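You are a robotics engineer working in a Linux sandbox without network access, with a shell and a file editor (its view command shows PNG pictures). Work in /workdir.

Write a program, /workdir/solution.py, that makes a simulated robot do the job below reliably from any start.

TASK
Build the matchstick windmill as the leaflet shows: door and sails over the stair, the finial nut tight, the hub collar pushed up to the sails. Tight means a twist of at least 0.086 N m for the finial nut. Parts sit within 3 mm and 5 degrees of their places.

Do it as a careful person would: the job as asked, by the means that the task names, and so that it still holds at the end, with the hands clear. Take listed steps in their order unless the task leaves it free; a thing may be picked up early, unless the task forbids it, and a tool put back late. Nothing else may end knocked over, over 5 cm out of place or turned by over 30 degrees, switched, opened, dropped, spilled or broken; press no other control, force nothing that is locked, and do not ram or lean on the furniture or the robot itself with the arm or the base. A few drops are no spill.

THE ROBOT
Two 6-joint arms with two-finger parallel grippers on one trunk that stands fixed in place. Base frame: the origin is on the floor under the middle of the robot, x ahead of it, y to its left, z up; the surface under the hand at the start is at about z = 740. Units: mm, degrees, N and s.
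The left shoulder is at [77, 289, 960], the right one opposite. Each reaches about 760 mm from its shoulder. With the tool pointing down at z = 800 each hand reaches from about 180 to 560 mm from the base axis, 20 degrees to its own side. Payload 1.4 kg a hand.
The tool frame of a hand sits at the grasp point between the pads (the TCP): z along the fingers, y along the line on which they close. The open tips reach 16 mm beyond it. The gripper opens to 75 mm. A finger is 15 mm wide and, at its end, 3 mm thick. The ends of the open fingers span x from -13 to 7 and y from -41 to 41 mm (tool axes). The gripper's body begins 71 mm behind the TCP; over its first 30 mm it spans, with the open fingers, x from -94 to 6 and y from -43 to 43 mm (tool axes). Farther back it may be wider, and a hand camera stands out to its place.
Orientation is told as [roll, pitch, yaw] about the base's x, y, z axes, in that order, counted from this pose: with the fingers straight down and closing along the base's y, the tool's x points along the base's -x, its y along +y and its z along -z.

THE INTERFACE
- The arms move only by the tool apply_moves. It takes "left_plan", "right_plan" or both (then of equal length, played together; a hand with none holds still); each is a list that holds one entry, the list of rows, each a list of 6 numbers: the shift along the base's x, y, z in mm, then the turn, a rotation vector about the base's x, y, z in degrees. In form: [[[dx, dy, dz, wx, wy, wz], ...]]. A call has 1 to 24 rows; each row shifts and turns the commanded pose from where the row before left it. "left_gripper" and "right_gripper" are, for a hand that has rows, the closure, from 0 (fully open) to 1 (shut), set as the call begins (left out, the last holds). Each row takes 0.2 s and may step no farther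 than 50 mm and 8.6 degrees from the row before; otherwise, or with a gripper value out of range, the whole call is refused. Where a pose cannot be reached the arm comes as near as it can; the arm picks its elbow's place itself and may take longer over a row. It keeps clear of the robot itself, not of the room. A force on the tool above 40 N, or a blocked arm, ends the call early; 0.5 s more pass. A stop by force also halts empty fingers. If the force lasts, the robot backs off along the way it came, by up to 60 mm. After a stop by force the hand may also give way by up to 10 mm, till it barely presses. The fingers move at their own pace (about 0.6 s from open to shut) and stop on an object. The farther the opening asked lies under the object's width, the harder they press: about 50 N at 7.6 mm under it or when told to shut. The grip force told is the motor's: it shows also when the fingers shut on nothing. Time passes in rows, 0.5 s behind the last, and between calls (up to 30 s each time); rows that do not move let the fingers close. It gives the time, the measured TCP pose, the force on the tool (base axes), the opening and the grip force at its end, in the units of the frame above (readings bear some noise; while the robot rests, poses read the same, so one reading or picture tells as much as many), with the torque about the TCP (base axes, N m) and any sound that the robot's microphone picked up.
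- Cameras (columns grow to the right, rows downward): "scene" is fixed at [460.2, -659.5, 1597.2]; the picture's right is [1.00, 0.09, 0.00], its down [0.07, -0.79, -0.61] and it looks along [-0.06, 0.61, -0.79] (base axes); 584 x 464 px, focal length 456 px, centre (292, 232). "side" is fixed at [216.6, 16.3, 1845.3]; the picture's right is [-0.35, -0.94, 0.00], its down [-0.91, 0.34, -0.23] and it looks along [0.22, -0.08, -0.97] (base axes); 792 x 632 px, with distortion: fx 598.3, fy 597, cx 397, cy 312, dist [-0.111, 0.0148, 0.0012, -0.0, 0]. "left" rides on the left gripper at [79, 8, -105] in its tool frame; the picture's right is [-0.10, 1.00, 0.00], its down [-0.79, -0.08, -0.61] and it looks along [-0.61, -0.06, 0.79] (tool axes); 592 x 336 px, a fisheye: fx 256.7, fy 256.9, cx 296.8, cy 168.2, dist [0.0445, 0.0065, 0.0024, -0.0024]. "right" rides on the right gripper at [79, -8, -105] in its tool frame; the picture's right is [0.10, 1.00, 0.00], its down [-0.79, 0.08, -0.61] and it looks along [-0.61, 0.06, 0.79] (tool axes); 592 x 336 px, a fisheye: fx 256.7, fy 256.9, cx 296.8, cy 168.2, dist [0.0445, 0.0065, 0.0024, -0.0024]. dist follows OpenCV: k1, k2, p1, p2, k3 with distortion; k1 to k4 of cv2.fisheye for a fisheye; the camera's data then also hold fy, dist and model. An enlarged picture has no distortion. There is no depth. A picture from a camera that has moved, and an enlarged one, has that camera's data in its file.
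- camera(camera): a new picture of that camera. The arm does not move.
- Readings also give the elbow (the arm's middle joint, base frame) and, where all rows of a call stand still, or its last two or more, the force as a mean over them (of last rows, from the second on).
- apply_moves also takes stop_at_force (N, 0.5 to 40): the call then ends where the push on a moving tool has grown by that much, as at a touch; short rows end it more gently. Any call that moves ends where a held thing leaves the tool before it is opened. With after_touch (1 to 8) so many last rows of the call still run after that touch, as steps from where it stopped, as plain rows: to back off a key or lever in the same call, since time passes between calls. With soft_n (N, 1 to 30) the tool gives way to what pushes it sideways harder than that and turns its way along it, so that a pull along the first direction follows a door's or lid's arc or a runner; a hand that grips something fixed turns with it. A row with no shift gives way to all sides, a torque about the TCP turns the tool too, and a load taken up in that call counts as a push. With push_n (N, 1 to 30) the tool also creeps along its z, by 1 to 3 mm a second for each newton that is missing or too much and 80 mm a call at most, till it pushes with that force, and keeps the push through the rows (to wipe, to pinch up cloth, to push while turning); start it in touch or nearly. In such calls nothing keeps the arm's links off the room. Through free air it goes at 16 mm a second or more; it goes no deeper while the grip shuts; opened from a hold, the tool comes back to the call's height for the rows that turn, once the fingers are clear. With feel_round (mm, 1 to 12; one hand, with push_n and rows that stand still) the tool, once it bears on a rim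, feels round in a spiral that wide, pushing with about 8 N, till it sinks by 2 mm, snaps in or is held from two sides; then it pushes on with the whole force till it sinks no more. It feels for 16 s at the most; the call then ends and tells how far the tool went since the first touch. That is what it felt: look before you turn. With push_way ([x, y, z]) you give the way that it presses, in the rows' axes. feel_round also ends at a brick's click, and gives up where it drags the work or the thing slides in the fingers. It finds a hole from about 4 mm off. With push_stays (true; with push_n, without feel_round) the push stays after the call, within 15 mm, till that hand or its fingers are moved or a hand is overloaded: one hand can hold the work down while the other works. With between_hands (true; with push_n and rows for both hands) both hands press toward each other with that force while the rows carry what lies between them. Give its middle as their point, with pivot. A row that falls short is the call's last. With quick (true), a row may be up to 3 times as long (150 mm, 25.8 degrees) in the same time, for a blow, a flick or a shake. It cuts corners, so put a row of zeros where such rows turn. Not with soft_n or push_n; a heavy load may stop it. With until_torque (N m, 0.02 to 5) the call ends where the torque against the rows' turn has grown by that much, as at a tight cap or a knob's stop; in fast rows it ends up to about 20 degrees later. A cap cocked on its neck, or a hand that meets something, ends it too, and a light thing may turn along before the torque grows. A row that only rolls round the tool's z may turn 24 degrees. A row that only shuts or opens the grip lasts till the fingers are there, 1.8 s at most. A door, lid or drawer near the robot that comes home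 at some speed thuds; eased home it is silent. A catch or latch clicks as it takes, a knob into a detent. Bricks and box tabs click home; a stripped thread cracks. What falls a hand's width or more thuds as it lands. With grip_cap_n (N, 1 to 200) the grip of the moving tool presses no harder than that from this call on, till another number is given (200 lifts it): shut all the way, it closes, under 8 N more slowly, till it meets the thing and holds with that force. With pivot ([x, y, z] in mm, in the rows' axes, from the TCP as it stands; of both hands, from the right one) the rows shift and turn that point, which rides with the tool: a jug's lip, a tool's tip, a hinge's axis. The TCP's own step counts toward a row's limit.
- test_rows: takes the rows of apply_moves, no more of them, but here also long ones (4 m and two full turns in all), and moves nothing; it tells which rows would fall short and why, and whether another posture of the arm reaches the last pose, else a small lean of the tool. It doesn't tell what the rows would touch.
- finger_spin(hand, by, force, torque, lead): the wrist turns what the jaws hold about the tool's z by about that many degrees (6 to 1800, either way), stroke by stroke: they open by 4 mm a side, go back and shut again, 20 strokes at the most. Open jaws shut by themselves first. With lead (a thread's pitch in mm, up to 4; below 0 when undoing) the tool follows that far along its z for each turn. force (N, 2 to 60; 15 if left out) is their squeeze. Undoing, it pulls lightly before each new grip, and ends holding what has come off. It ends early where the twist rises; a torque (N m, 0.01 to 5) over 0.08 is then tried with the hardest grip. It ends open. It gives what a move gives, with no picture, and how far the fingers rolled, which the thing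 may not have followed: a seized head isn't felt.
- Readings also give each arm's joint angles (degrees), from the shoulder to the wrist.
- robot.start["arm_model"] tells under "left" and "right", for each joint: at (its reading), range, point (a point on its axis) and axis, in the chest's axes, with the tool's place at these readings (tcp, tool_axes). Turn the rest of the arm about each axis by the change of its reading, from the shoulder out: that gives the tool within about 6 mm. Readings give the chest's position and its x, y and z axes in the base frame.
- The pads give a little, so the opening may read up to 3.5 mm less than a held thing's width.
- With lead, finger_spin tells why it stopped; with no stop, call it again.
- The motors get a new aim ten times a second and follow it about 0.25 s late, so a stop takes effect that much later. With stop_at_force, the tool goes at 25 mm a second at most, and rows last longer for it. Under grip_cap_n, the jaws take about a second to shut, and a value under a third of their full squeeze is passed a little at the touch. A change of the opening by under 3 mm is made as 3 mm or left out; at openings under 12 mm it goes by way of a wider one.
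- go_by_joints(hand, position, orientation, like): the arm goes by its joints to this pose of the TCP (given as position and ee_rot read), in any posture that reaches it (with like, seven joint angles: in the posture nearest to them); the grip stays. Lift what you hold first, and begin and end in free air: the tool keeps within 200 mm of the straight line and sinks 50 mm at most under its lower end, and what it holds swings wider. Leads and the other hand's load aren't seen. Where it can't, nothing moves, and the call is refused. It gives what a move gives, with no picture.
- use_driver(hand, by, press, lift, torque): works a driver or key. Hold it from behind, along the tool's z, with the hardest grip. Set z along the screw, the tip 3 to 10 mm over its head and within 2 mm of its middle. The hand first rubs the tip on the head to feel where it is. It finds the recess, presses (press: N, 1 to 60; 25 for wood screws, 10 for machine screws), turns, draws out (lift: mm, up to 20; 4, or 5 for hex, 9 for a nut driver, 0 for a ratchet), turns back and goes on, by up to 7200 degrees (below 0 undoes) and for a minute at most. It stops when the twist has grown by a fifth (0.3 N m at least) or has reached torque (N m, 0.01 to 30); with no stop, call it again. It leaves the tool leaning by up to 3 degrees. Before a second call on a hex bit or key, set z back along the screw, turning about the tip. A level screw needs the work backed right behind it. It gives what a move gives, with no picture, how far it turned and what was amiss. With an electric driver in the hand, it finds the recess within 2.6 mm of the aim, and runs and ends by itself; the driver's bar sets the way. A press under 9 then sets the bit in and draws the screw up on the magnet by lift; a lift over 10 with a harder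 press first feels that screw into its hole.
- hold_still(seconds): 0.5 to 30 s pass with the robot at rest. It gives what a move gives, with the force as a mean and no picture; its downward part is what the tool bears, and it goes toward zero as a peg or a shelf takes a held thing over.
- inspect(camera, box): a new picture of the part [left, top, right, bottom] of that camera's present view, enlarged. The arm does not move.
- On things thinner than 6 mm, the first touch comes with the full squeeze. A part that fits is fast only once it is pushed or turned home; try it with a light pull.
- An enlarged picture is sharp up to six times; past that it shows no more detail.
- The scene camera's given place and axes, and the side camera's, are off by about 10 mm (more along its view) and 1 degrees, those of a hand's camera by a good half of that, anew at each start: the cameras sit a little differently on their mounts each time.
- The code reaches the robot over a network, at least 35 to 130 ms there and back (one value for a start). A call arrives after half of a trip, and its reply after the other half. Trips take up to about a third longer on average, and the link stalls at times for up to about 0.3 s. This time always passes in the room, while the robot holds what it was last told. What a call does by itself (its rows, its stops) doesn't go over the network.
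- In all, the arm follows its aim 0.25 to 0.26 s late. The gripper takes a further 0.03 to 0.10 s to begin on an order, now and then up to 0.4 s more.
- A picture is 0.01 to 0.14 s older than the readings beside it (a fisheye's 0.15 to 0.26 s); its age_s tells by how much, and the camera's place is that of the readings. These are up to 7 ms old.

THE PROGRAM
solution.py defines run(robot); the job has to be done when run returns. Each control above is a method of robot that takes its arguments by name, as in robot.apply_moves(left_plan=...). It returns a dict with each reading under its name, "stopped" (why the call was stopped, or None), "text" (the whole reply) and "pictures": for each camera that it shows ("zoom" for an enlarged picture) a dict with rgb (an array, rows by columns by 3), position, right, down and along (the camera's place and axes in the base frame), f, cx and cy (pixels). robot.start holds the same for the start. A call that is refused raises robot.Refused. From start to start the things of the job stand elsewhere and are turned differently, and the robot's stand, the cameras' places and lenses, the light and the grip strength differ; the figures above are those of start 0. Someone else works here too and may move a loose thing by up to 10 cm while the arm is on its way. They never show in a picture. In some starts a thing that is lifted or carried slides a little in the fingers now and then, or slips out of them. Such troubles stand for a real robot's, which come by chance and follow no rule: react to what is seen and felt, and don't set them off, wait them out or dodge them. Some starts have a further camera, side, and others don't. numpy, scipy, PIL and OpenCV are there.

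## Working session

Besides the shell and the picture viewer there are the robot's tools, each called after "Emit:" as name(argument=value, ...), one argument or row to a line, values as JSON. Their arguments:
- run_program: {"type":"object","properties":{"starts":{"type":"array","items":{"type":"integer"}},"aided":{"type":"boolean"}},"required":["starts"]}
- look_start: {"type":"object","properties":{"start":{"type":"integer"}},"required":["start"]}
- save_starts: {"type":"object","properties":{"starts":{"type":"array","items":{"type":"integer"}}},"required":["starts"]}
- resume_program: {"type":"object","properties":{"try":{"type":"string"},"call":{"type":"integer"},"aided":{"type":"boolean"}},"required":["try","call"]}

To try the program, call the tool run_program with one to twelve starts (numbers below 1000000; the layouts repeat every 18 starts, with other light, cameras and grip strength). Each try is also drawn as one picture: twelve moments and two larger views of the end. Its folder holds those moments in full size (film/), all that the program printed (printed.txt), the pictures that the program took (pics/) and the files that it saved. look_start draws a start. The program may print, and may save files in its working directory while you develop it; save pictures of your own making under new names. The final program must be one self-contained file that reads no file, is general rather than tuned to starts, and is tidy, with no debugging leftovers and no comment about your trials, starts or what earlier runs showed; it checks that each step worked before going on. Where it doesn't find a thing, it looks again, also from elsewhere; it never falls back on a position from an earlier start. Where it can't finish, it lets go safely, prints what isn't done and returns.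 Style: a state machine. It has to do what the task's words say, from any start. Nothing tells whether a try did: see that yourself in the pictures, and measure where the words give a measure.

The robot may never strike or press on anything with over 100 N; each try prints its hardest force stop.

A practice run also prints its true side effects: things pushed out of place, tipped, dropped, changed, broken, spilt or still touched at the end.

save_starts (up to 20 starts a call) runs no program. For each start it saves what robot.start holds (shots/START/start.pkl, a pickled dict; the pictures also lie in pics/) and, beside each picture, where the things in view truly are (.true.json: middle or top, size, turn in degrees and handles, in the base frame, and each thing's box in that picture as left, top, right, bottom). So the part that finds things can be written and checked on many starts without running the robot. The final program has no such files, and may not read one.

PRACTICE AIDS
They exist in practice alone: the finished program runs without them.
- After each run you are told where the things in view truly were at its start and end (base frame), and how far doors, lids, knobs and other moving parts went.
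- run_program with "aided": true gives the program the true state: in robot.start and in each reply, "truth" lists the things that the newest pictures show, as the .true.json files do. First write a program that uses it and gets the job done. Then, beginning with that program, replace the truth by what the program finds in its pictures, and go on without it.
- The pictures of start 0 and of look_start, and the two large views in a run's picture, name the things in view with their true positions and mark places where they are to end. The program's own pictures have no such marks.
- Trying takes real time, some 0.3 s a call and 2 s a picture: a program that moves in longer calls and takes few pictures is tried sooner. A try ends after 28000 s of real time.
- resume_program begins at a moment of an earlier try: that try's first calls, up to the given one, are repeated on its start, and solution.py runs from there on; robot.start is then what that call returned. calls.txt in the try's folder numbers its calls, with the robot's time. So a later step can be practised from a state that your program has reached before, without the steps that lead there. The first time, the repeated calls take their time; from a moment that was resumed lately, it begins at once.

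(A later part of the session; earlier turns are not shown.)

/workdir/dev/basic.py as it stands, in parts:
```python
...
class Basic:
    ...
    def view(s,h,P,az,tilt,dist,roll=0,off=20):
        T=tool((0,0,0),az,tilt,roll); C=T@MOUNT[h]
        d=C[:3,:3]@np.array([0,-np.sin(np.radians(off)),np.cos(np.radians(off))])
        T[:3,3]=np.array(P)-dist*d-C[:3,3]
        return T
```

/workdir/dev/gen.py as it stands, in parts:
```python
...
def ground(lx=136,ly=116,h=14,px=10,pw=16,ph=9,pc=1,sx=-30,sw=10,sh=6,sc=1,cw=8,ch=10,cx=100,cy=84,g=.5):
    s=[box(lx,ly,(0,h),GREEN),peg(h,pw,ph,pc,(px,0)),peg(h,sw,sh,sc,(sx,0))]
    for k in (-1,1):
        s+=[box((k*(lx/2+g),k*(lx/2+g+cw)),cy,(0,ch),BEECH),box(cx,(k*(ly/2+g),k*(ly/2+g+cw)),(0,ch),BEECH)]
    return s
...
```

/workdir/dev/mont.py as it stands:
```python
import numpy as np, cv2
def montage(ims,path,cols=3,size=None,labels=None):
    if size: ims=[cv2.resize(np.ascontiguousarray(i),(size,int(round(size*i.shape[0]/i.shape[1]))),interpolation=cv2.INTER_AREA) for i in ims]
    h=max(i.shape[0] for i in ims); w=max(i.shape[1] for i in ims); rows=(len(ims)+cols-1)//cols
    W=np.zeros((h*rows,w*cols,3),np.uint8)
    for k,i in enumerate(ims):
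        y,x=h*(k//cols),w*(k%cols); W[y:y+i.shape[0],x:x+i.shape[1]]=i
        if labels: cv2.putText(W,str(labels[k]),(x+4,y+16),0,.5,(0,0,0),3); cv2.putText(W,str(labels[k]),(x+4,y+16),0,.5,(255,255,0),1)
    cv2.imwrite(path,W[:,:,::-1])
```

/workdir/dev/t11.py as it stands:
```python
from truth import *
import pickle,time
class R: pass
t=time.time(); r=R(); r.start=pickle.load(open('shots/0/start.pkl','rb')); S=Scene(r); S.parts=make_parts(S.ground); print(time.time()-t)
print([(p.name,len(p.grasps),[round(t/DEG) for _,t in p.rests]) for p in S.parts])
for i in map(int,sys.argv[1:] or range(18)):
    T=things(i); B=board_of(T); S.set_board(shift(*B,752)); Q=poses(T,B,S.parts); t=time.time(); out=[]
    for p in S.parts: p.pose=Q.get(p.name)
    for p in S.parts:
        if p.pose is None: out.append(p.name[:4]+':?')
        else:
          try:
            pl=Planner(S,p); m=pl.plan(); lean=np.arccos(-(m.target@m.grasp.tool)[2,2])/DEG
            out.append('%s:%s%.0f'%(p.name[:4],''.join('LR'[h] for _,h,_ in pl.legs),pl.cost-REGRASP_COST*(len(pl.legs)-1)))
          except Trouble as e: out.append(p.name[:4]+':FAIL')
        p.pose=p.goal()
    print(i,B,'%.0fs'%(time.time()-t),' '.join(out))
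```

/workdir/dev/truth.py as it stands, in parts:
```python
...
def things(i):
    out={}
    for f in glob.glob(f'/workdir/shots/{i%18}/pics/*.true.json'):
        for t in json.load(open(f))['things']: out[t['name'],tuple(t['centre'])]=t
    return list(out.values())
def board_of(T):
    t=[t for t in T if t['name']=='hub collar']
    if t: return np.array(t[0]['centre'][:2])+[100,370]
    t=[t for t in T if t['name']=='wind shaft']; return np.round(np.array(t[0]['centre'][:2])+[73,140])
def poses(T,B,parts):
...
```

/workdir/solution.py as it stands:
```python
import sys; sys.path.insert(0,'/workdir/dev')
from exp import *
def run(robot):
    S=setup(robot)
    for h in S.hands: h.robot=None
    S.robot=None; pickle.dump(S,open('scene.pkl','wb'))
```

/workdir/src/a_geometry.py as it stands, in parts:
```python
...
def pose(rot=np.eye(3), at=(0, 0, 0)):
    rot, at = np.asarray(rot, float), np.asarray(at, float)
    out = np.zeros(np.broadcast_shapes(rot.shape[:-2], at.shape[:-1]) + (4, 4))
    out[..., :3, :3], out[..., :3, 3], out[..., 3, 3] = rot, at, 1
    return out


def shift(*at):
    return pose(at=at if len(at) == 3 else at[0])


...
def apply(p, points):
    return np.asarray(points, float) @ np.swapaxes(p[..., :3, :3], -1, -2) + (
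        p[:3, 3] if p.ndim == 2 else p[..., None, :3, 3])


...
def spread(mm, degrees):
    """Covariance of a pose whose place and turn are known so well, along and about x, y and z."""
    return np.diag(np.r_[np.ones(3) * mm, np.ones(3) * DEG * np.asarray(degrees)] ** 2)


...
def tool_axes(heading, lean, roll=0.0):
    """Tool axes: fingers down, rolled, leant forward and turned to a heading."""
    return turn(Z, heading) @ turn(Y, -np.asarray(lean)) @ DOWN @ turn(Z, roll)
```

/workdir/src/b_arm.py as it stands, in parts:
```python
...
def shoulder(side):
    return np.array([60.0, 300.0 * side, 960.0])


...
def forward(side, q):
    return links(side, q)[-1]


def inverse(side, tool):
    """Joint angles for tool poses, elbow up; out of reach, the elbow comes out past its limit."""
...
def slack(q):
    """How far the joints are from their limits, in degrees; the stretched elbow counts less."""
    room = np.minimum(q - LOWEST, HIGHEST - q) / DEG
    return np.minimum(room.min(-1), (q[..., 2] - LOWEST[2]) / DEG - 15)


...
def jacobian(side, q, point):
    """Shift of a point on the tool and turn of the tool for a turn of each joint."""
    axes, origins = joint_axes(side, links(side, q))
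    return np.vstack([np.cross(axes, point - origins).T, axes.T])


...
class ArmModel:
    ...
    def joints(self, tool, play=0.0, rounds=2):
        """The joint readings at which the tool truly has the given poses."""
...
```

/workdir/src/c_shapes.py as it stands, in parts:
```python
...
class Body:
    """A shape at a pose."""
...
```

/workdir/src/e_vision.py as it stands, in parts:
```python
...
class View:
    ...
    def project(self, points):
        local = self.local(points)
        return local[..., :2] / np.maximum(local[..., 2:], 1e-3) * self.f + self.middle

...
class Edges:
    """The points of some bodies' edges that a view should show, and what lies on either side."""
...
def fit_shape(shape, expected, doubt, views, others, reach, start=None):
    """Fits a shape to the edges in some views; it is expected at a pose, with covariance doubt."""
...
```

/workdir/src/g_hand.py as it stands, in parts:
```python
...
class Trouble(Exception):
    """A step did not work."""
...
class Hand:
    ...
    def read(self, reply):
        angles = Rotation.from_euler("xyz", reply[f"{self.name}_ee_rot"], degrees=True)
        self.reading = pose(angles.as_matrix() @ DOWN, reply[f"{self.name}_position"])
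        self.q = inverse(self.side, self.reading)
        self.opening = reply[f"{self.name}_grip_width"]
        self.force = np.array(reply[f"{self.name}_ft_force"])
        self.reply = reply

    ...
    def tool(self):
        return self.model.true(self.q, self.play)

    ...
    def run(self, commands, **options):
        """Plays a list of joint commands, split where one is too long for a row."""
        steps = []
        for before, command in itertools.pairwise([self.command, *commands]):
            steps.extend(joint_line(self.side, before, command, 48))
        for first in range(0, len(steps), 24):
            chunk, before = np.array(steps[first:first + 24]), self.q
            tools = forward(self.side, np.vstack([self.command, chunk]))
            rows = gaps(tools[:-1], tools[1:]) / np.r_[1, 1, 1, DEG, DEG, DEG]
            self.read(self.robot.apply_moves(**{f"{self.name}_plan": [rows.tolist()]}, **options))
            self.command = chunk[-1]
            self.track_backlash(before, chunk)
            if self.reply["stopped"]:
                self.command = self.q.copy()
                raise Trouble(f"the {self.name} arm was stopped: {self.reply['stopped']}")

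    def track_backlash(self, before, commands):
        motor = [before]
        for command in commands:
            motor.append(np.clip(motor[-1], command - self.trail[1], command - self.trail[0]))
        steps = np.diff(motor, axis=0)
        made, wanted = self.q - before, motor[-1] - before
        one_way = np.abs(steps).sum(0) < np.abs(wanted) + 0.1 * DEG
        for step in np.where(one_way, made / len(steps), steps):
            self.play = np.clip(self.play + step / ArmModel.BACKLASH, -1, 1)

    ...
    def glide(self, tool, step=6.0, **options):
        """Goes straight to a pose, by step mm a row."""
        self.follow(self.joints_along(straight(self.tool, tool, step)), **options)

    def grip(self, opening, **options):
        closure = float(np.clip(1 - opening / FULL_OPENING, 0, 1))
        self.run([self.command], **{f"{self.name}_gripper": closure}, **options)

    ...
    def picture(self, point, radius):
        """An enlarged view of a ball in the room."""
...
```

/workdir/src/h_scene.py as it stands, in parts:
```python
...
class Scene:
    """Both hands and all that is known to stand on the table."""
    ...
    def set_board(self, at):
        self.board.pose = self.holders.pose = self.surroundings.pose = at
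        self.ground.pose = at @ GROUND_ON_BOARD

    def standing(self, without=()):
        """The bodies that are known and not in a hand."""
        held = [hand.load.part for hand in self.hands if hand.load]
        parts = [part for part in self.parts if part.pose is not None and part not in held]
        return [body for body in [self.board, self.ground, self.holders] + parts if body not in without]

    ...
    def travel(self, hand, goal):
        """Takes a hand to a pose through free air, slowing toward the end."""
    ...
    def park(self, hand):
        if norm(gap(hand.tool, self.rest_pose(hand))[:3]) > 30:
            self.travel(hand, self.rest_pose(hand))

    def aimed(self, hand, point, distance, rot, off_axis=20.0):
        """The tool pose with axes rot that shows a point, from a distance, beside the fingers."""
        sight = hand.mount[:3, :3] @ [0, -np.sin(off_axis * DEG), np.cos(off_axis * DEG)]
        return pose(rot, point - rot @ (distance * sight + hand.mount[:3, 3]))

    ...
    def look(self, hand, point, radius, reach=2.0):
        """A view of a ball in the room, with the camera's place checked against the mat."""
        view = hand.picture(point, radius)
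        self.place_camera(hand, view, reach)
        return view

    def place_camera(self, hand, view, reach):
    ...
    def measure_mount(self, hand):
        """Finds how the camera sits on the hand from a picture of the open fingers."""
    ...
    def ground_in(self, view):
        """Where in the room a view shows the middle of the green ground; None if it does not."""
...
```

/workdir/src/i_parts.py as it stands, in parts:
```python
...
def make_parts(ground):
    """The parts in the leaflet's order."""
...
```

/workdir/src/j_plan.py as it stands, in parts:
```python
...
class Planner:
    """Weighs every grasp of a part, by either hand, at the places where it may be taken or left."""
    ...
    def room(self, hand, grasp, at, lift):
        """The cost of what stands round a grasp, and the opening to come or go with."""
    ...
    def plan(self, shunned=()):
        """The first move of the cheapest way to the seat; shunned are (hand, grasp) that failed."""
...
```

View /workdir/runs/002_start0/film.png

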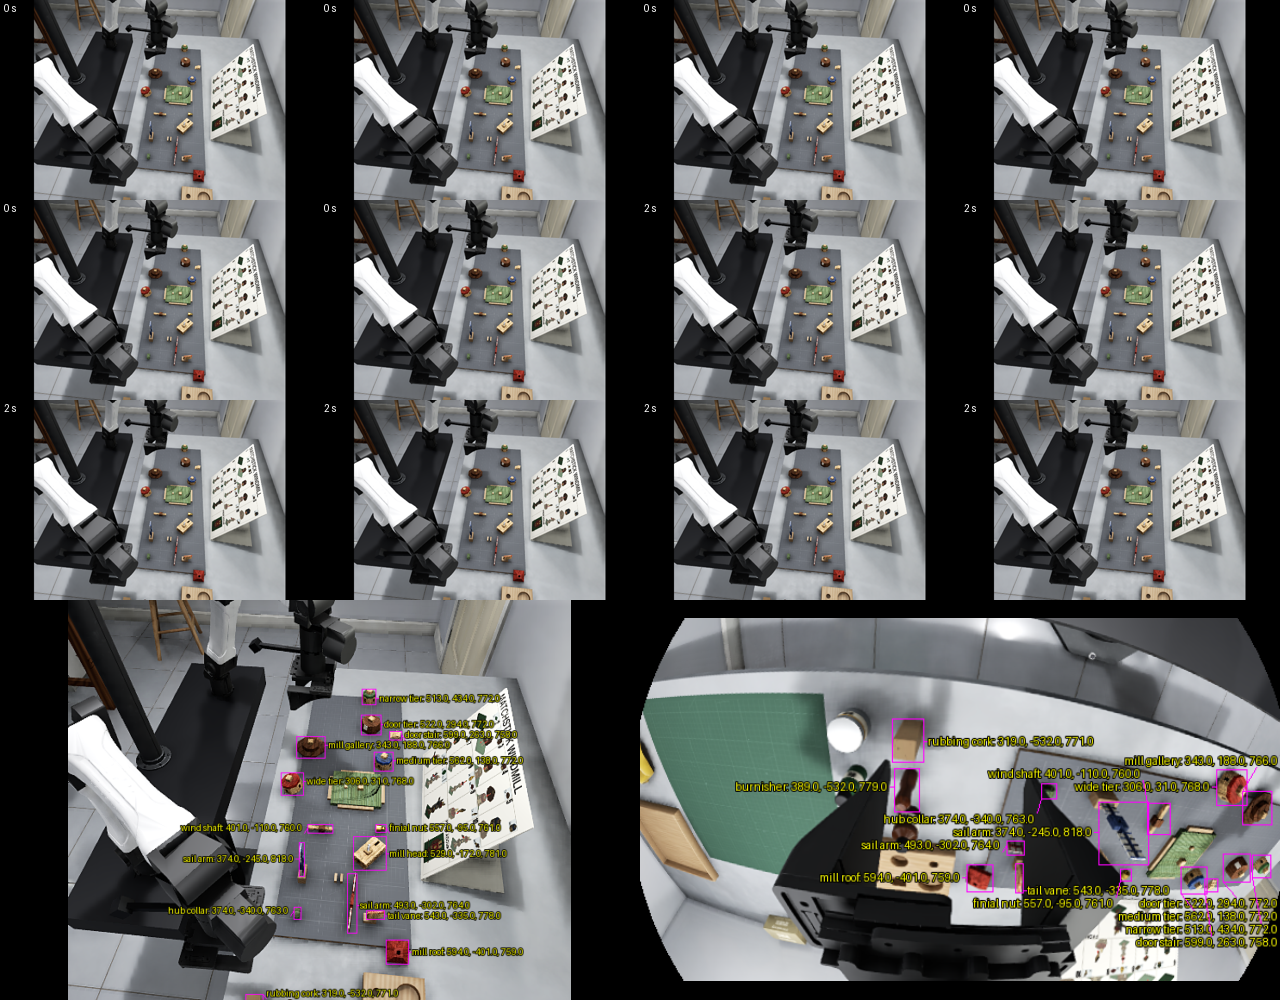

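```bash
cd /workdir && ls runs/002_start0/pics runs/002_start0/film; export OMP_NUM_THREADS=1 OPENBLAS_NUM_THREADS=1; python3 -c "
import pickle
L=pickle.load(open('runs/004_start0/log.pkl','rb')); print([l[0] if not isinstance(l,dict) else l['name'] for l in L])"; time python3 dev/t11.py 0 3 10 16
```

```text
runs/002_start0/film:
00_0s.png
01_0s.png
02_0s.png
03_0s.png
04_0s.png
05_0s.png
06_2s.png
07_2s.png
08_2s.png
09_2s.png
10_2s.png
11_2s.png

runs/002_start0/pics:
000_left.json
000_left.png
000_right.json
000_right.png
000_scene.json
000_scene.png
000_side.json
000_side.png
001_zoom.json
001_zoom.png
002_zoom.json
002_zoom.png
003_zoom.json
003_zoom.png
004_zoom.json
004_zoom.png
005_zoom.json
005_zoom.png
006_zoom.json
006_zoom.png
007_zoom.json
007_zoom.png
008_zoom.json
008_zoom.png
010_left.json
010_left.png
['mill ground', 'mill ground', 'mill ground', 'mill ground', 'wide tier', 'wide tier', 'wide tier', 'wide tier', 'medium tier', 'medium tier', 'medium tier', 'medium tier', 'mill gallery', 'mill gallery', 'mill gallery', 'mill gallery', 'door stair', 'door stair', 'door stair', 'door stair', 'door tier', 'door tier', 'door tier', 'door tier', 'narrow tier', 'narrow tier', 'narrow tier', 'narrow tier', 'mill roof', 'mill roof', 'mill roof', 'mill roof', 'hub collar', 'hub collar', 'hub collar', 'hub collar', 'tail vane', 'tail vane', 'tail vane', 'tail vane', 'sail arm', 'sail arm', 'sail arm', 'sail arm', 'blocks', 'blocks', 'blocks', 'blocks', 'sail arm_up', 'sail arm_up', 'sail arm_up', 'sail arm_up', 'mill head', 'mill head', 'mill head', 'mill head', 'wind shaft', 'wind shaft', 'wind shaft', 'wind shaft', 'finial nut', 'finial nut', 'finial nut', 'finial nut']
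3.321678400039673
[('stair', 109, [65, 25, 25, 23, 6, 23]), ('door tier', 408, [62, 22, 22, 22, 22, 22, 22, 22, 22, 5, 5, 5, 5, 13, 13, 13, 13, 15]), ('wide tier', 408, [60, 22, 22, 7, 16, 15]), ('gallery', 360, [80, 6, 14, 18]), ('medium tier', 396, [57, 22, 22, 11, 19, 16]), ('narrow tier', 396, [54, 22, 22, 13, 16]), ('head', 102, [56, 32, 32, 18, 18, 18, 19]), ('roof', 220, [65, 7, 38]), ('finial nut', 816, [48, 9]), ('tail vane', 144, [10, 80, 80, 9, 8]), ('wind shaft', 272, [34, 6]), ('red sail', 128, [16, 73]), ('blue sail', 128, [16, 73]), ('hub collar', 544, [23, 61, 23])]
0 [474.  30.] 2s stai:L6 door:L2 wide:L1 gall:L2 medi:L1 narr:L2 head:R2 roof:FAIL fini:FAIL tail:FAIL wind:L6 red :R13 blue:L28 hub :R6
3 [374. 180.] 3s stai:L4 door:L1 wide:L1 gall:L1 medi:L2 narr:L1 head:FAIL roof:FAIL fini:FAIL tail:FAIL wind:L6 red :FAIL blue:FAIL hub :L6
10 [524. 180.] 3s stai:LL9 door:L2 wide:L2 gall:L2 medi:L1 narr:L1 head:FAIL roof:FAIL fini:L9 tail:FAIL wind:L6 red :FAIL blue:FAIL hub :L8
16 [424.  80.] 2s stai:FAIL door:L1 wide:L1 gall:L1 medi:R2 narr:L1 head:L11 roof:L8 fini:L9 tail:FAIL wind:L6 red :FAIL blue:FAIL hub :R8
real	0m13.149s
user	0m12.984s
sys	0m0.112s
```

```bash
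cd /workdir && python3 -c "
import sys; sys.path.insert(0,'dev')
from mont import *
import glob
fs=sorted(glob.glob('runs/003_start0/pics/*zoom.png')); print(fs)
ims=[cv2.imread(f)[:,:,::-1] for f in sorted(glob.glob('runs/002_start0/pics/*zoom.png'))]
montage(ims,'tmp/a.png',cols=4,size=380,labels=list(range(1,9)))
"
```

```text
['runs/003_start0/pics/120_zoom.png', 'runs/003_start0/pics/122_zoom.png', 'runs/003_start0/pics/124_zoom.png']
```

View /workdir/tmp/a.png

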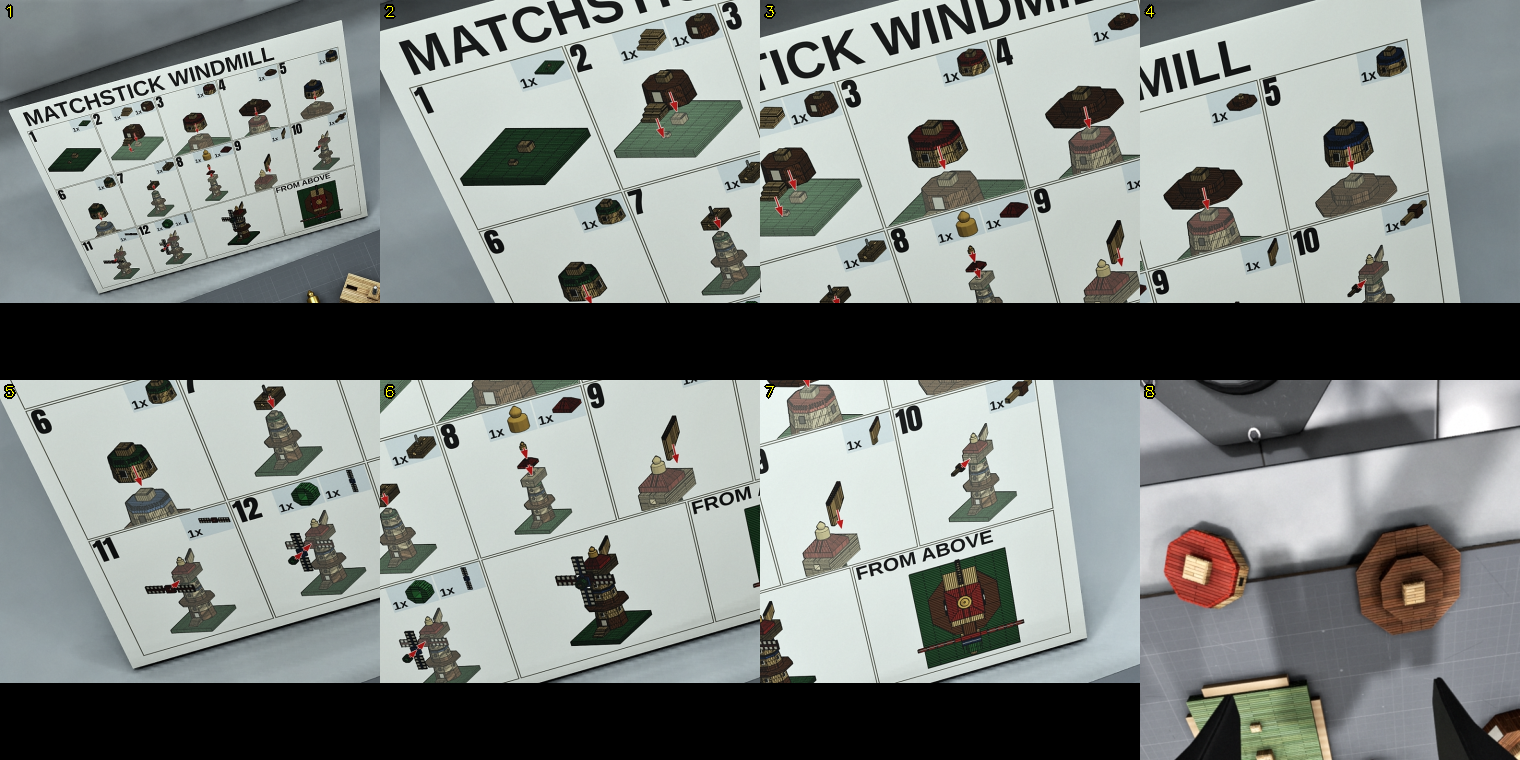

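```bash
cd /workdir && ls runs/006_start0 runs/008_start0; cat runs/006_start0/solution.py; cat dev/basic.py; cat runs/008_start0/printed.txt
```

```text
runs/006_start0:
calls.txt
film
film.png
log.pkl
pics
printed.txt
solution.py

runs/008_start0:
calls.txt
film
film.png
pics
printed.txt
scene.pkl
solution.py
import sys, pickle; sys.path.insert(0,'/workdir/dev')
from basic import *
def run(robot):
    b=Basic(robot); log=[]; h='left'
    T=tool((490,60,900),-25,30,25)
    b.jmove(h,T); q0=ik(h,T)
    def go(dq,tag,n=1):
        r=b.play(h,[fk(h,q0+np.radians(dq))]*n); log.append(dict(tag=tag,cmd=q0+np.radians(dq),r=r))
    one=np.ones(6)
    for v in list(np.arange(0,3.01,.15))+list(np.arange(3,-3.01,-.15))+list(np.arange(-3,0.01,.15)): go(v*one,'ramp')
    # slow ramps
    def ramp(a,c,n,tag):
        r=b.play(h,[fk(h,q0+np.radians(a+(c-a)*t)) for t in np.arange(1,n+1)/n]); log.append(dict(tag=tag,cmd=q0+np.radians(c),r=r))
    cur=0*one
    for n in (1,2,4,8,16):
        for s in (1,-1):
            for k in range(2):
                new=cur+s*2.5*one; ramp(cur,new,n,'slow%d'%n); cur=new
    # dither
    pickle.dump(log,open('log.pkl','wb'))
    for amp,n in ((1.2,6),(1.2,12),(1.0,8)):
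        for k in range(4):
            c=np.random.default_rng(k).uniform(-2,2,6)
            band=np.array([.4,1.1,.9,.5,.5,.5])
            b.jmove(h,fk(h,q0+np.radians(c)))
            P=[fk(h,q0+np.radians(c+(-1)**i*amp*band*(1-i/n))) for i in range(n+1)]
            r=b.play(h,P); log.append(dict(tag='dither%d'%n,cmd=q0+np.radians(c),r=r))
            pickle.dump(log,open('log.pkl','wb'))
    print(log[-1]['r']['text'])
from kin import *
MOUNT={h:pose(np.array([[-s*.098,-.787,-.609],[.9952,-s*.0775,-s*.060],[0,-.612,.791]]),(79.6,s*7.6,-104.4)) for h,s in SIDE.items()}
for h in MOUNT:
    u,_,v=np.linalg.svd(MOUNT[h][:3,:3]); MOUNT[h][:3,:3]=u@v
def tool(p,az=0,tilt=0,roll=0):
    a=np.radians([az,tilt,roll]); return pose(rz(a[0])@ry(-a[1])@DOWN@rz(a[2]),p)
class Basic:
    def __init__(s,robot):
        s.robot=robot; s.r=robot.start; s.cmd={h:read_pose(robot.start,h) for h in SIDE}
    def rows(s,h,poses):
        out=[]
        for T in poses:
            C=s.cmd[h]; out.append(np.r_[T[:3,3]-C[:3,3],np.degrees(rotvec(T[:3,:3]@C[:3,:3].T))].tolist()); s.cmd[h]=T.copy()
        return out
    def play(s,h,poses,**k):
        for i in range(0,len(poses),24):
            s.r=s.robot.apply_moves(**{h+'_plan':[s.rows(h,poses[i:i+24])]},**k)
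            if s.r['stopped']: print('STOP',s.r['stopped']); break
        return s.r
    def line(s,h,T,step=45,turn=8,**k):
        C=s.cmd[h]; d=T[:3,3]-C[:3,3]; w=rotvec(T[:3,:3]@C[:3,:3].T)
        n=max(1,int(np.ceil(max(np.linalg.norm(d)/step,np.degrees(np.linalg.norm(w))/turn))))
        return s.play(h,[pose(expm(w*t)@C[:3,:3],C[:3,3]+d*t) for t in np.arange(1,n+1)/n],**k)
    def jmove(s,h,T,**k):
        q0,q1=ik(h,s.cmd[h]),ik(h,T); n=1
        while True:
            P=[fk(h,q0+(q1-q0)*t) for t in np.arange(n+1)/n]
            if all(np.linalg.norm(a[:3,3]-b[:3,3])<45 and np.linalg.norm(rotvec(a[:3,:3]@b[:3,:3].T))<.14 for a,b in zip(P,P[1:])): break
            n+=1
        return s.play(h,P[1:]+[P[-1]],**k)
    def view(s,h,P,az,tilt,dist,roll=0,off=20):
        T=tool((0,0,0),az,tilt,roll); C=T@MOUNT[h]
        d=C[:3,:3]@np.array([0,-np.sin(np.radians(off)),np.cos(np.radians(off))])
        T[:3,3]=np.array(P)-dist*d-C[:3,3]
        return T
left mount [-2.2 -3.3 -0.8 | -0.2 0.5 0.2] 0.98 138
ground [499.9    9.34 764.  ]
True 0.86 733
  [3.0 -0.6 -3.0 | 0.4 -0.4 0.2] 0.85 811 miss [-52.1 -21.2 -32.1 | -4.5 3.7 17.4]
  [0.5 -0.5 1.7 | -0.4 -0.1 -0.3] 0.84 783 miss [-50.9 -22.5 -30.6 | -9.1 6.3 14.0]
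  [0.3 0.8 -0.5 | -0.0 -0.0 0.0] 0.88 765 miss [-48.7 -24.4 -33.9 | -9.9 0.5 14.7]
  [-2.0 -1.2 0.3 | -0.4 0.5 -0.3] 0.82 817 miss [-55.3 -18.5 -48.6 | -2.3 11.2 16.0]
  [-0.0 0.3 0.5 | 0.1 -0.3 0.1] 0.85 867 miss [-48.6 -19.6 -32.4 | -7.4 3.9 15.9]
  [-0.9 -0.8 0.2 | -0.0 0.1 -0.1] 0.86 812 miss [-50.4 -18.9 -47.2 | -5.2 6.5 15.4]
gain [0.99 0.99 1.02] [[-0.57 -1.08 -0.85 -0.5  -0.72 -1.05]
 [ 0.2   1.3   0.55  0.88  0.5   0.45]]
right mount [-2.0 -0.4 5.6 | -0.2 -0.1 0.2] 0.97 153
ground [484.54  30.47 764.  ]
True 0.76 777
  [1.6 0.1 -0.3 | 0.1 -0.4 -0.0] 0.79 809 miss [-0.6 -2.9 0.6 | -0.6 0.4 0.1]
  [-0.3 -1.7 -0.9 | -0.2 0.1 -0.2] 0.77 774 miss [-2.5 -2.6 -1.7 | -0.5 0.6 0.2]
  [1.1 0.6 0.4 | -0.0 -0.6 0.1] 0.77 790 miss [-0.1 0.4 -1.5 | -0.2 0.2 -0.5]
  [0.9 -0.1 0.2 | -0.2 -0.6 0.4] 0.79 702 miss [-0.5 -0.6 -1.0 | -0.1 0.3 0.5]
  [1.4 2.3 1.3 | 0.4 -0.3 0.2] 0.81 762 miss [-1.8 -0.5 -1.8 | -0.5 0.2 0.1]
  [0.8 -0.1 0.6 | 0.3 -0.4 -0.2] 0.8 824 miss [-1.8 -0.7 -2.8 | -0.1 0.5 -0.3]
gain [0.95 0.99 1.06] [[-0.32 -1.12 -0.72 -0.8  -0.73 -0.67]
 [ 0.35  1.15  0.73  0.65  0.69  0.68]]
```

```bash
cd /workdir && export OMP_NUM_THREADS=1 OPENBLAS_NUM_THREADS=1; cat runs/006_start0/printed.txt; cat > dev/t14.py <<'E'
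import sys,pickle; sys.path[:0]=['/workdir/src','/workdir/dev']
from g_hand import *
np.set_printoptions(precision=2, suppress=True, linewidth=170)
L=pickle.load(open('runs/006_start0/log.pkl','rb')); print(L[5]['r'].keys())
D=[];T=[]
for l in L:
    r=l['r']; rd=pose(Rotation.from_euler("xyz", r["left_ee_rot"], degrees=True).as_matrix() @ DOWN, r["left_position"])
    q=inverse(1,rd); J=jacobian(1,q,rd[:3,3]); w=np.r_[r['left_ft_force'],np.array(r['left_moment'])*1000]
    D.append(l['cmd']-q); T.append(J.T@w/1000)
D,T=np.array(D),np.array(T)
for j in range(6):
    A=np.c_[D[:,j],np.ones(len(D))]; c=np.linalg.lstsq(A,T[:,j],rcond=None)[0]; print(j,c,'resid Nm',np.std(T[:,j]-A@c).round(3),'deg',(np.std(T[:,j]-A@c)/abs(c[0])/DEG).round(2))
for k in range(0,80,6): print(D[k]/DEG,T[k],L[k]['r']['left_ft_force'])
E
python3 dev/t14.py
```

```text
t: 148.8
left_position: [487.3, 71.4, 889.4]
left_ee_rot: [11.8, -25.8, -51.5]
left_ft_force: [1.6, -2.1, -0.3]
left_moment: [0.02, 0.06, 0.05]
left_grip_width: 74.9
left_grasp_force: 0.0
left_joint angles: [30.6, 32.9, 0.0, 84.9, 34.1, 92.2, -18.8]
left_elbow: [201.0, 217.1, 1182.0]
right_position: [254.7, -474.6, 963.9]
right_ee_rot: [-0.3, 0.2, -0.6]
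right_ft_force: [-0.5, -1.1, -0.1]
right_moment: [0.01, 0.01, -0.01]
right_grip_width: 74.9
right_grasp_force: 0.1
right_joint angles: [-36.0, 5.3, 0.0, 102.7, 72.0, 90.3, -35.5]
right_elbow: [95.9, -326.0, 1223.0]
left joints allow a turn about the tool's z of: [100.0, -140.0]
chest position: [0.0, 0.2, 960.1]
chest axes: [[1.0, 0.0, 0.0], [0.0, 1.0, 0.0], [0.0, 0.0, 1.0]]
dict_keys(['stopped', 'text', 't', 'left_position', 'left_ee_rot', 'left_ft_force', 'left_moment', 'left_grip_width', 'left_grasp_force', 'left_joint angles', 'left_elbow', 'right_position', 'right_ee_rot', 'right_ft_force', 'right_moment', 'right_grip_width', 'right_grasp_force', 'right_joint angles', 'right_elbow', "left joints allow a turn about the tool's z of", 'chest position', 'chest axes', 'pictures'])
0 [-27.88   0.02] resid Nm 0.241 deg 0.5
1 [-23.93   0.05] resid Nm 0.421 deg 1.01
2 [-42.86  -0.04] resid Nm 0.518 deg 0.69
3 [-11.58   0.02] resid Nm 0.393 deg 1.94
4 [ 6.66 -0.02] resid Nm 0.091 deg 0.78
5 [-6.49  0.  ] resid Nm 0.038 deg 0.34
[-0.1   1.03 -0.77 -0.58  0.22 -0.79] [-0.01  0.38  1.27  1.01 -0.03  0.1 ] [-3.6, 2.0, -0.2]
[0.44 1.35 0.05 0.64 0.6  0.24] [-0.23 -0.76 -0.11  0.24  0.1  -0.01] [-1.3, 1.3, 1.8]
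[0.3  1.17 0.41 0.58 0.43 0.45] [-0.61 -0.72  0.1   0.41  0.26 -0.08] [-1.4, 2.4, 1.9]
[0.41 1.07 0.07 0.59 0.55 0.47] [-0.3  -0.4  -0.09  0.1   0.1  -0.06] [-0.2, 1.0, 1.0]
[-0.02  0.74  0.01  0.16  0.08  0.11] [-0.1  -0.64 -0.36  0.01  0.09  0.01] [-0.1, 0.2, 1.6]
[-0.27 -0.06 -0.37 -0.81 -0.24 -0.36] [-0.08 -0.21  0.06  0.17  0.08  0.04] [-0.6, 0.4, 0.7]
[-0.48 -0.91 -0.56 -0.76 -0.56 -0.37] [ 0.3   1.    0.92  0.4  -0.12  0.07] [-1.2, -0.1, -1.9]
[-0.41 -1.68 -0.6  -0.71 -0.34 -0.53] [ 0.11  0.81  0.29 -0.08 -0.09  0.02] [0.9, -0.8, -1.8]
[-0.38 -1.61 -0.83 -0.39 -0.44 -0.45] [ 0.44  0.75  0.32 -0.03 -0.15  0.07] [0.3, -1.3, -1.6]
[-0.24 -1.51 -0.43 -0.44 -0.27 -0.31] [ 0.02  1.07  0.52  0.02 -0.01  0.01] [0.9, -0.6, -2.2]
[-0.41 -1.8  -0.28 -0.75 -0.42 -0.43] [-0.19  0.86  0.43  0.04  0.05  0.05] [0.9, -0.2, -1.7]
[-0.04 -0.94  0.01  0.1   0.15  0.13] [-0.12 -0.14 -1.03 -0.85  0.03 -0.1 ] [3.7, -1.6, 0.1]
[ 0.47 -0.13  0.47  0.86  0.6   0.45] [ 0.18 -0.86 -1.29 -0.81 -0.06 -0.11] [2.4, -1.5, 1.5]
[0.35 0.73 0.33 0.95 0.37 0.54] [-0.13 -0.9  -0.87 -0.41  0.04 -0.1 ] [1.0, -0.1, 1.7]
```

```bash
cd /workdir && export OMP_NUM_THREADS=1 OPENBLAS_NUM_THREADS=1; mkdir -p tmp/ck; cat > dev/exp.py <<'E'
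import sys,os,pickle,time,re; sys.path[:0]=['/workdir/src','/workdir/dev']
from j_plan import *
import truth as TR
np.set_printoptions(precision=2, suppress=True, linewidth=170)
def fmt(g): return '[%.1f %.1f %.1f | %.1f %.1f %.1f]'%(*g[:3],*(g[3:]/DEG))
def heading(hand,p): d=p-shoulder(hand.side); return np.arctan2(d[1],d[0])
KNOWN=re.compile(r'^(t:|left_|right_|chest |(left|right) joints allow)')
class Rec:
    def __init__(s,robot,n=0): s.robot=robot; s.n=n; s.start=robot.start; s.Refused=robot.Refused; s.quiet=False
    def __getattr__(s,name):
        f=getattr(s.robot,name)
        def call(**k):
            r=f(**k); s.n+=1; s.last=r
            x=[l for l in r['text'].split('\n') if l.strip() and not KNOWN.match(l)]
            if name not in('inspect','camera') and (x or r['stopped']) and not s.quiet: print('  <%d %s> %s | %s'%(s.n,name,r['stopped'],' '.join(x)[:400]))
            return r
        return call
def attach(S,robot):
    S.robot=robot
    for h in S.hands: h.robot=robot
def save(S,name):
    r=S.robot; attach(S,None); run=os.path.basename(os.getcwd())
    pickle.dump((S,r.n),open(f'/workdir/tmp/ck/{run}_{name}.pkl','wb')); attach(S,r); print('CK',run,name,r.n)
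def load(robot,name):
    S,n=pickle.load(open(f'/workdir/tmp/ck/{name}.pkl','rb')); attach(S,Rec(robot,n)); return S
def start_no(): return int(re.search(r'start(\d+)',os.getcwd()).group(1))
def seed(S,i):
    T=TR.things(i); B=TR.board_of(T); Q=TR.poses(T,B,S.parts); off=S.board.pose@inv(shift(*B,752))
    for p in S.parts: p.pose=off@Q[p.name] if p.name in Q else None
    S.off=off
def overlay(view,bodies,others,name,size=700):
    im=np.clip(view.rgb,0,255).astype(np.uint8).copy(); e=Edges(view,bodies,list(others)+view.screens)
    for u in view.project(e.points): cv2.circle(im,tuple((u*8).round().astype(int)),6,(0,255,255),-1,cv2.LINE_AA,3)
    cv2.imwrite(name+'.png',im[:,:,::-1])
def setup(robot,hands=(0,1)):
    S=Scene(Rec(robot)); first=True
    for hand in [S.hands[k] for k in hands]:
        P=S.ground.pose[:3,3]+12*Z
        S.travel(hand,S.aimed(hand,P,360,tool_axes(heading(hand,P),15*DEG),18))
        f=S.measure_mount(hand); print(hand.name,'mount',fmt(gap(np.eye(4),f.pose)),round(f.share,2),f.count)
        v=hand.picture(P,330 if first else 170); g=S.ground_in(v)
        if first: S.set_board(shift(g[0]-15,g[1],752)); v=hand.picture(g,130); g=S.ground_in(v); first=False
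        P=S.ground.pose[:3,3]+12*Z
        hand.model.x[:2]+=(P-g)[:2]; v.pose=shift(P-g)@v.pose; v.screens[0].pose=hand.tool
        print(S.place_camera(hand,v,14),round(v.fit.share,2),v.fit.count)
        for dh,lean,roll,d in ((0,20,0,330),(0,40,0,330),(30,35,0,330),(-30,35,0,330),(0,30,50,330),(0,30,-50,330)):
            T=S.aimed(hand,P,d,tool_axes(heading(hand,P)+dh*DEG,lean*DEG,roll*DEG))
            if slack(hand.model.joints(T))<3 or S.room(hand,T[None],enough=60)[0]<59 or T[2,3]<900: print('skip'); continue
            S.travel(hand,T); t0=hand.tool; v=S.look(hand,P,120,6)
        print(' ',fmt(gap(t0,hand.tool)),round(v.fit.share,2),v.fit.count,'miss',fmt(gap(T,t0)))
        S.park(hand)
    S.parts=make_parts(S.ground)
    return S
E
cat > solution.py <<'E'
import sys; sys.path.insert(0,'/workdir/dev')
from exp import *
def gbj(h,q):
    T=forward(h.side,q); e=Rotation.from_matrix(T[:3,:3]@DOWN).as_euler('xyz',degrees=True); d=np.degrees(q)
    t=h.reply['t']; h.read(h.robot.go_by_joints(hand=h.name,position=T[:3,3].tolist(),orientation=e.tolist(),like=h.reply[h.name+'_joint angles'])); h.command=q.copy()
    print('gbj',(h.q-q)/DEG,fmt(gap(T,h.reading)),'dt',round(h.reply['t']-t,1))
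def run(robot):
    S=setup(robot); seed(S,start_no()); save(S,'cal')
    h=S.hands[0]; P=apply(S.board.pose,(-20,200,0))
    T=pose(tool_axes(heading(h,P),15*DEG),P+70*Z); S.travel(h,T); q0=h.model.joints(T)
    def ref(tag):
        h.run([q0-3*DEG]); h.run(list(np.linspace(q0-3*DEG,q0,8))); print(tag,(h.q-q0)/DEG,fmt(gap(forward(1,q0),h.reading)))
    ref('ref'); ref('ref')
    rng=np.random.default_rng(0)
    for k in range(4): gbj(h,q0+rng.normal(size=6)*3*DEG*(k<3))
    gbj(h,q0); ref('after gbj')
    h.grip(10)
    def tip(): return apply(h.tool,(6,0,16))[2]-752,apply(h.tool,(-6.9,0,16))[2]-752
    h.glide(pose(T[:3,:3],P+30*Z)); v=S.look(h,P,60); print('tip',tip())
    try: h.glide(pose(T[:3,:3],P-5*Z),3,stop_at_force=8)
    except Trouble as e: print(e)
    print('tip',tip(),h.force); v=S.look(h,P,60); print('tip',tip(),v.fit.share)
    h.glide(T); ref('after stop'); gbj(h,q0); ref('after gbj')
    h.glide(pose(T[:3,:3],P+20*Z)); c=h.command.copy()
    h.run([h.command]*6,push_n=8,push_way=[0,0,-1]); print('tip',tip(),h.force,(h.q-c)/DEG)
    h.run([h.command]*3); print('tip',tip(),h.force)
    h.command=h.q.copy(); h.glide(T); ref('after push'); gbj(h,q0)
    # stiffness: press on the mat by command depth
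    for dz in (24,20,16,12,8,4,0,-4,-8):
        h.run([h.model.joints(pose(T[:3,:3],P+dz*Z))]*3); print(dz,np.round(tip(),1),h.force,np.array(h.reply['left_moment']),(h.command-h.q)/DEG)
    h.glide(T)
E
```

```text
(no output)
```

Emit:
run_program(
  starts=[0],
)

```text
start 0: the program ran to its end; ended at 111 s after 73 calls; force stops 0; side effects: none; picture: runs/009_start0/film.png
truly, at the start (base frame, mm): door tier middle [522.0, 294.0, 772.0], turned -36.0 degrees; wide tier middle [306.0, 31.0, 768.0], turned -115.0 degrees; mill gallery middle [343.0, 188.0, 766.0], turned 92.0 degrees; medium tier middle [562.0, 138.0, 772.0], turned -32.0 degrees; narrow tier middle [513.0, 434.0, 772.0], turned -128.0 degrees; door stair middle [599.0, 263.0, 758.0], turned -99.0 degrees; mill head middle [529.0, -172.0, 781.0], turned -40.0 degrees; mill roof middle [594.0, -401.0, 759.0], turned 0.0 degrees; tail vane middle [543.0, -335.0, 778.0], turned -90.0 degrees; wind shaft middle [401.0, -110.0, 760.0], turned -90.0 degrees; sail arm middle [493.0, -302.0, 764.0], turned -94.0 degrees; sail arm middle [374.0, -245.0, 818.0], turned 178.0 degrees; hub collar middle [374.0, -340.0, 763.0], turned -90.0 degrees; finial nut middle [557.0, -95.0, 761.0], turned -7.0 degrees; rubbing cork middle [319.0, -532.0, 771.0], turned -90.0 degrees; burnisher middle [389.0, -532.0, 779.0], turned -90.0 degrees
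truly, at the end (base frame, mm): door tier middle [522.0, 294.0, 772.0], turned -36.0 degrees; wide tier middle [306.0, 31.0, 768.0], turned -115.0 degrees; mill gallery middle [343.0, 188.0, 766.0], turned 92.0 degrees; medium tier middle [562.0, 138.0, 772.0], turned -32.0 degrees; narrow tier middle [513.0, 434.0, 772.0], turned -128.0 degrees; door stair middle [599.0, 263.0, 758.0], turned -99.0 degrees; mill head middle [529.0, -172.0, 781.0], turned -40.0 degrees; mill roof middle [594.0, -401.0, 759.0], turned 0.0 degrees; tail vane middle [543.0, -335.0, 778.0], turned -90.0 degrees; wind shaft middle [401.0, -110.0, 760.0], turned -90.0 degrees; sail arm middle [493.0, -302.0, 764.0], turned -94.0 degrees; sail arm middle [374.0, -245.0, 818.0], turned 178.0 degrees; hub collar middle [374.0, -340.0, 763.0], turned -90.0 degrees; finial nut middle [557.0, -98.0, 760.0], turned -90.0 degrees; mill ground middle [489.0, 30.0, 763.0], turned -90.0 degrees; windmill kit board middle [474.0, 30.0, 759.0], turned -90.0 degrees
 dt 0.9
gbj [-0.43  1.48  1.   -0.84  0.12  0.55] [-5.5 3.5 -14.8 | -0.0 1.7 1.0] dt 0.9
gbj [ 0.16  0.9  -0.25 -0.92 -0.76 -0.27] [2.7 -3.7 -4.4 | -0.7 -0.2 -0.7] dt 0.9
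gbj [ 0.16  0.87 -0.17 -0.47 -0.55 -0.28] [0.5 -2.7 -4.8 | -0.4 0.3 -0.6] dt 0.7
after gbj [-0.4  -1.08 -0.38 -0.79 -0.69 -0.79] [8.4 0.0 9.5 | -0.8 -2.2 -0.6]
tip (np.float64(11.742273318244997), np.float64(14.97208907380741))
  <49 apply_moves> stopped in row 9 (left hand): the force on the tool changed by as much as was asked; the commanded pose now lies on the row's line, as far along as the tool got | stopped in row 9 (left hand): the force on the tool changed by as much as was asked; the commanded pose now lies on the row's line, as far along as the tool got
the left arm was stopped: stopped in row 9 (left hand): the force on the tool changed by as much as was asked; the commanded pose now lies on the row's line, as far along as the tool got
tip (np.float64(1.7110036215065065), np.float64(4.937008780178644)) [0.3 0.  3.3]
tip (np.float64(1.5903655520273787), np.float64(4.839500113267036)) 0.7611940298507462
after stop [-0.2  -1.06 -0.19 -1.1  -0.69 -0.79] [8.2 -1.4 8.7 | -0.8 -2.3 -0.8]
gbj [-0.17 -1.09 -0.15 -0.62 -0.44 -0.67] [6.1 -0.6 8.4 | -0.5 -1.8 -0.6] dt 0.8
after gbj [-0.29 -1.32 -0.48 -0.65 -0.69 -0.78] [8.8 -0.9 11.5 | -0.8 -2.4 -0.7]
tip (np.float64(-0.18335673893966487), np.float64(3.0452636065565457)) [-3.1  1.8  9.2] [-0.25 -0.67 -0.68  0.72 -0.44 -0.4 ]
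tip (np.float64(-0.28360521157355834), np.float64(2.9449827161085977)) [-3.7  1.5 11.7]
after push [-0.01  0.93  1.18 -3.8  -0.11 -0.05] [6.0 -1.3 -9.2 | -0.4 -1.6 -0.1]
gbj [-0.06  0.85  0.98 -0.91 -0.06 -0.02] [-4.4 1.0 -9.4 | 0.1 0.9 0.0] dt 0.9
24 [14.7 18.1] [0.4 0.8 0.6] [ 0.02  0.03 -0.01] [ 0.18  0.66  0.78 -1.3   0.02 -0.04]
20 [14.  17.5] [ 0.  -0.5  2. ] [ 0.01  0.03 -0.03] [ 0.09  1.11  0.88 -1.15 -0.1  -0.13]
16 [ 9.7 13.2] [1.1 0.3 1.5] [-0.03  0.07 -0.03] [ 0.07  1.02  0.95 -1.03 -0.1  -0.15]
12 [5.1 8.6] [0.2 0.7 1.3] [-0.03  0.04 -0.03] [ 0.1   0.96  0.88 -0.92 -0.09 -0.11]
8 [1.2 4.7] [0.8 0.1 1.2] [ 0.    0.04 -0.02] [ 0.1   0.98  0.89 -0.95 -0.09 -0.12]
4 [0.5 4.1] [-0.3 -0.3  5.4] [ 0.05  0.09 -0.04] [ 0.12  1.48  0.97 -1.44 -0.09 -0.1 ]
0 [0.1 3.7] [-1.6  0.9  8.3] [0.03 0.13 0.  ] [ 0.09  2.02  1.06 -2.08 -0.09 -0.12]
-4 [-0.3  3.3] [-2.8  0.4 10.3] [ 0.05  0.11 -0.03] [ 0.13  2.54  1.22 -2.76 -0.08 -0.09]
-8 [-0.6  2.9] [-2.7  0.8 11.8] [ 0.07  0.18 -0.01] [ 0.15  3.09  1.31 -3.4  -0.08 -0.07]
```

```bash
cd /workdir
tail -3 runs/009_start0/calls.txt; head -12 runs/009_start0/printed.txt; python3 - <<'E'
import re
s=open('/workdir/src/g_hand.py').read()
s=s.replace('''            if self.reply["stopped"]:
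                self.command = self.q.copy()
                raise Trouble(f"the {self.name} arm was stopped: {self.reply['stopped']}")
''','''            if self.reply["stopped"]:
                self.command = self.q.copy()
                raise Trouble(f"the {self.name} arm was stopped: {self.reply['stopped']}")

    def reset(self, q=None):
        """Sets the commanded pose outright, after a call that has left it somewhere unknown."""
        self.command = self.q.copy() if q is None else q
        at, before = forward(self.side, self.command), self.q
        angles = Rotation.from_matrix(at[:3, :3] @ DOWN).as_euler("xyz", degrees=True)
        self.read(self.robot.go_by_joints(hand=self.name, position=at[:3, 3].tolist(), orientation=angles.tolist(),
                                          like=self.reply[f"{self.name}_joint angles"]))
        self.track_backlash(before, [self.command])
''')
open('/workdir/src/g_hand.py','w').write(s)
E
cat > solution.py <<'E'
import sys; sys.path.insert(0,'/workdir/dev')
from exp import *
class Load:
    def __init__(s,part,at): s.part,s.pose=part,at
def see(S,h,p,name,doubt,reach):
    v=S.look(h,p.centre,p.shape.radius+22); oth=S.standing([p])
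    f=fit_shape(p.shape,p.pose,doubt,[v],oth,reach); print(name,fmt(gap(p.pose,f.pose)),round(f.share,2),f.count,'cam',round(v.fit.share,2),v.fit.count); p.pose=f.pose
    overlay(v,[p],oth,name)
def inhand(S,h,name,reach=3,doubt=spread(2,3)):
    p=h.load.part; at=h.tool@h.load.pose; v=S.look(h,apply(at,p.shape.centre),p.shape.radius+25); T=v.pose@inv(v.mount); at=T@h.load.pose
    f=fit_shape(p.shape,at,doubt,[v],S.standing(),reach); new=inv(T)@f.pose
    print(name,'slip',fmt(gap(at,f.pose)),round(f.share,2),f.count,'cam',round(v.fit.share,2),v.fit.count,'open',h.opening); h.load.pose=new
    overlay(v,[Body(p.shape,f.pose)],S.standing(),name); return f.pose
def run(robot):
    S=load(robot,'009_start0_cal'); p=S.parts[1]
    m=Planner(S,p).plan(); h=m.hand; g=m.grasp; print(h.name,g.width,m.pick_opening,fmt(gap(np.eye(4),g.tool)))
    S.travel(h,p.pose@g.tool@shift(0,0,-BACK_OFF)); h.grip(m.pick_opening)
    see(S,h,p,'pre',spread([3,3,.2],[.2,.2,4]),4)
    h.glide(p.pose@g.tool); print('miss',fmt(gap(p.pose@g.tool,h.tool)))
    see(S,h,p,'at',spread([3,3,.2],[.2,.2,4]),2)
    h.grip(0,grip_cap_n=25); h.run([h.command]*3); print(h.opening,h.reply[h.name+'_grasp_force'])
    h.load=Load(p,inv(h.tool)@p.pose); inhand(S,h,'shut')
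    h.glide(shift(0,0,LIFT)@h.tool); inhand(S,h,'lifted')
    goal=p.goal(); S.travel(h,shift(0,0,p.depth+HOVER)@goal@inv(h.load.pose))
    at=inhand(S,h,'hover'); print('off',fmt(gap(goal,at))); save(S,'hover')
    h.glide(shift(0,0,p.depth+2)@goal@inv(h.load.pose),3); print('off',fmt(gap(goal,h.tool@h.load.pose)))
    h.run([h.command]*2,push_n=12,push_way=[0,0,-1],feel_round=4); print('off',fmt(gap(goal,h.tool@h.load.pose)),h.force,h.reply['t'])
    at=inhand(S,h,'in'); print('off',fmt(gap(goal,at)))
E
```

```text
71 107.6 s apply_moves
72 108.8 s apply_moves
73 111.2 s apply_moves
left mount [-3.0 -3.1 -1.3 | -0.1 0.2 0.1] 0.98 135
True 0.87 837
  [0.3 0.1 0.3 | 0.0 -0.3 -0.2] 0.87 834 miss [-1.5 0.1 -3.0 | 0.5 0.3 -0.3]
right mount [-2.0 -0.5 5.8 | -0.1 -0.2 0.1] 0.99 157
True 0.76 780
  [0.3 -0.6 0.1 | 0.0 -0.2 -0.2] 0.8 820 miss [0.1 -0.8 -2.8 | 0.1 0.5 -0.6]
CK 009_start0 cal 33
ref [-0.35 -1.18 -0.55 -0.72 -0.71 -0.84] [9.3 -0.5 10.9 | -0.8 -2.4 -0.7]
ref [-0.39 -1.17 -0.23 -0.84 -0.82 -0.87] [7.8 -0.3 9.5 | -0.9 -2.2 -0.7]
gbj [-0.4  -0.78 -0.47 -0.57  0.47 -0.96] [8.2 3.5 7.2 | 0.4 -2.0 -0.4] dt 0.8
gbj [-0.11 -1.17  1.37  0.67  0.39  0.22] [-8.0 3.7 1.4 | 0.5 0.8 0.4] dt 0.9
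gbj [-0.43  1.48  1.   -0.84  0.12  0.55] [-5.5 3.5 -14.8 | -0.0 1.7 1.0] dt 0.9
```

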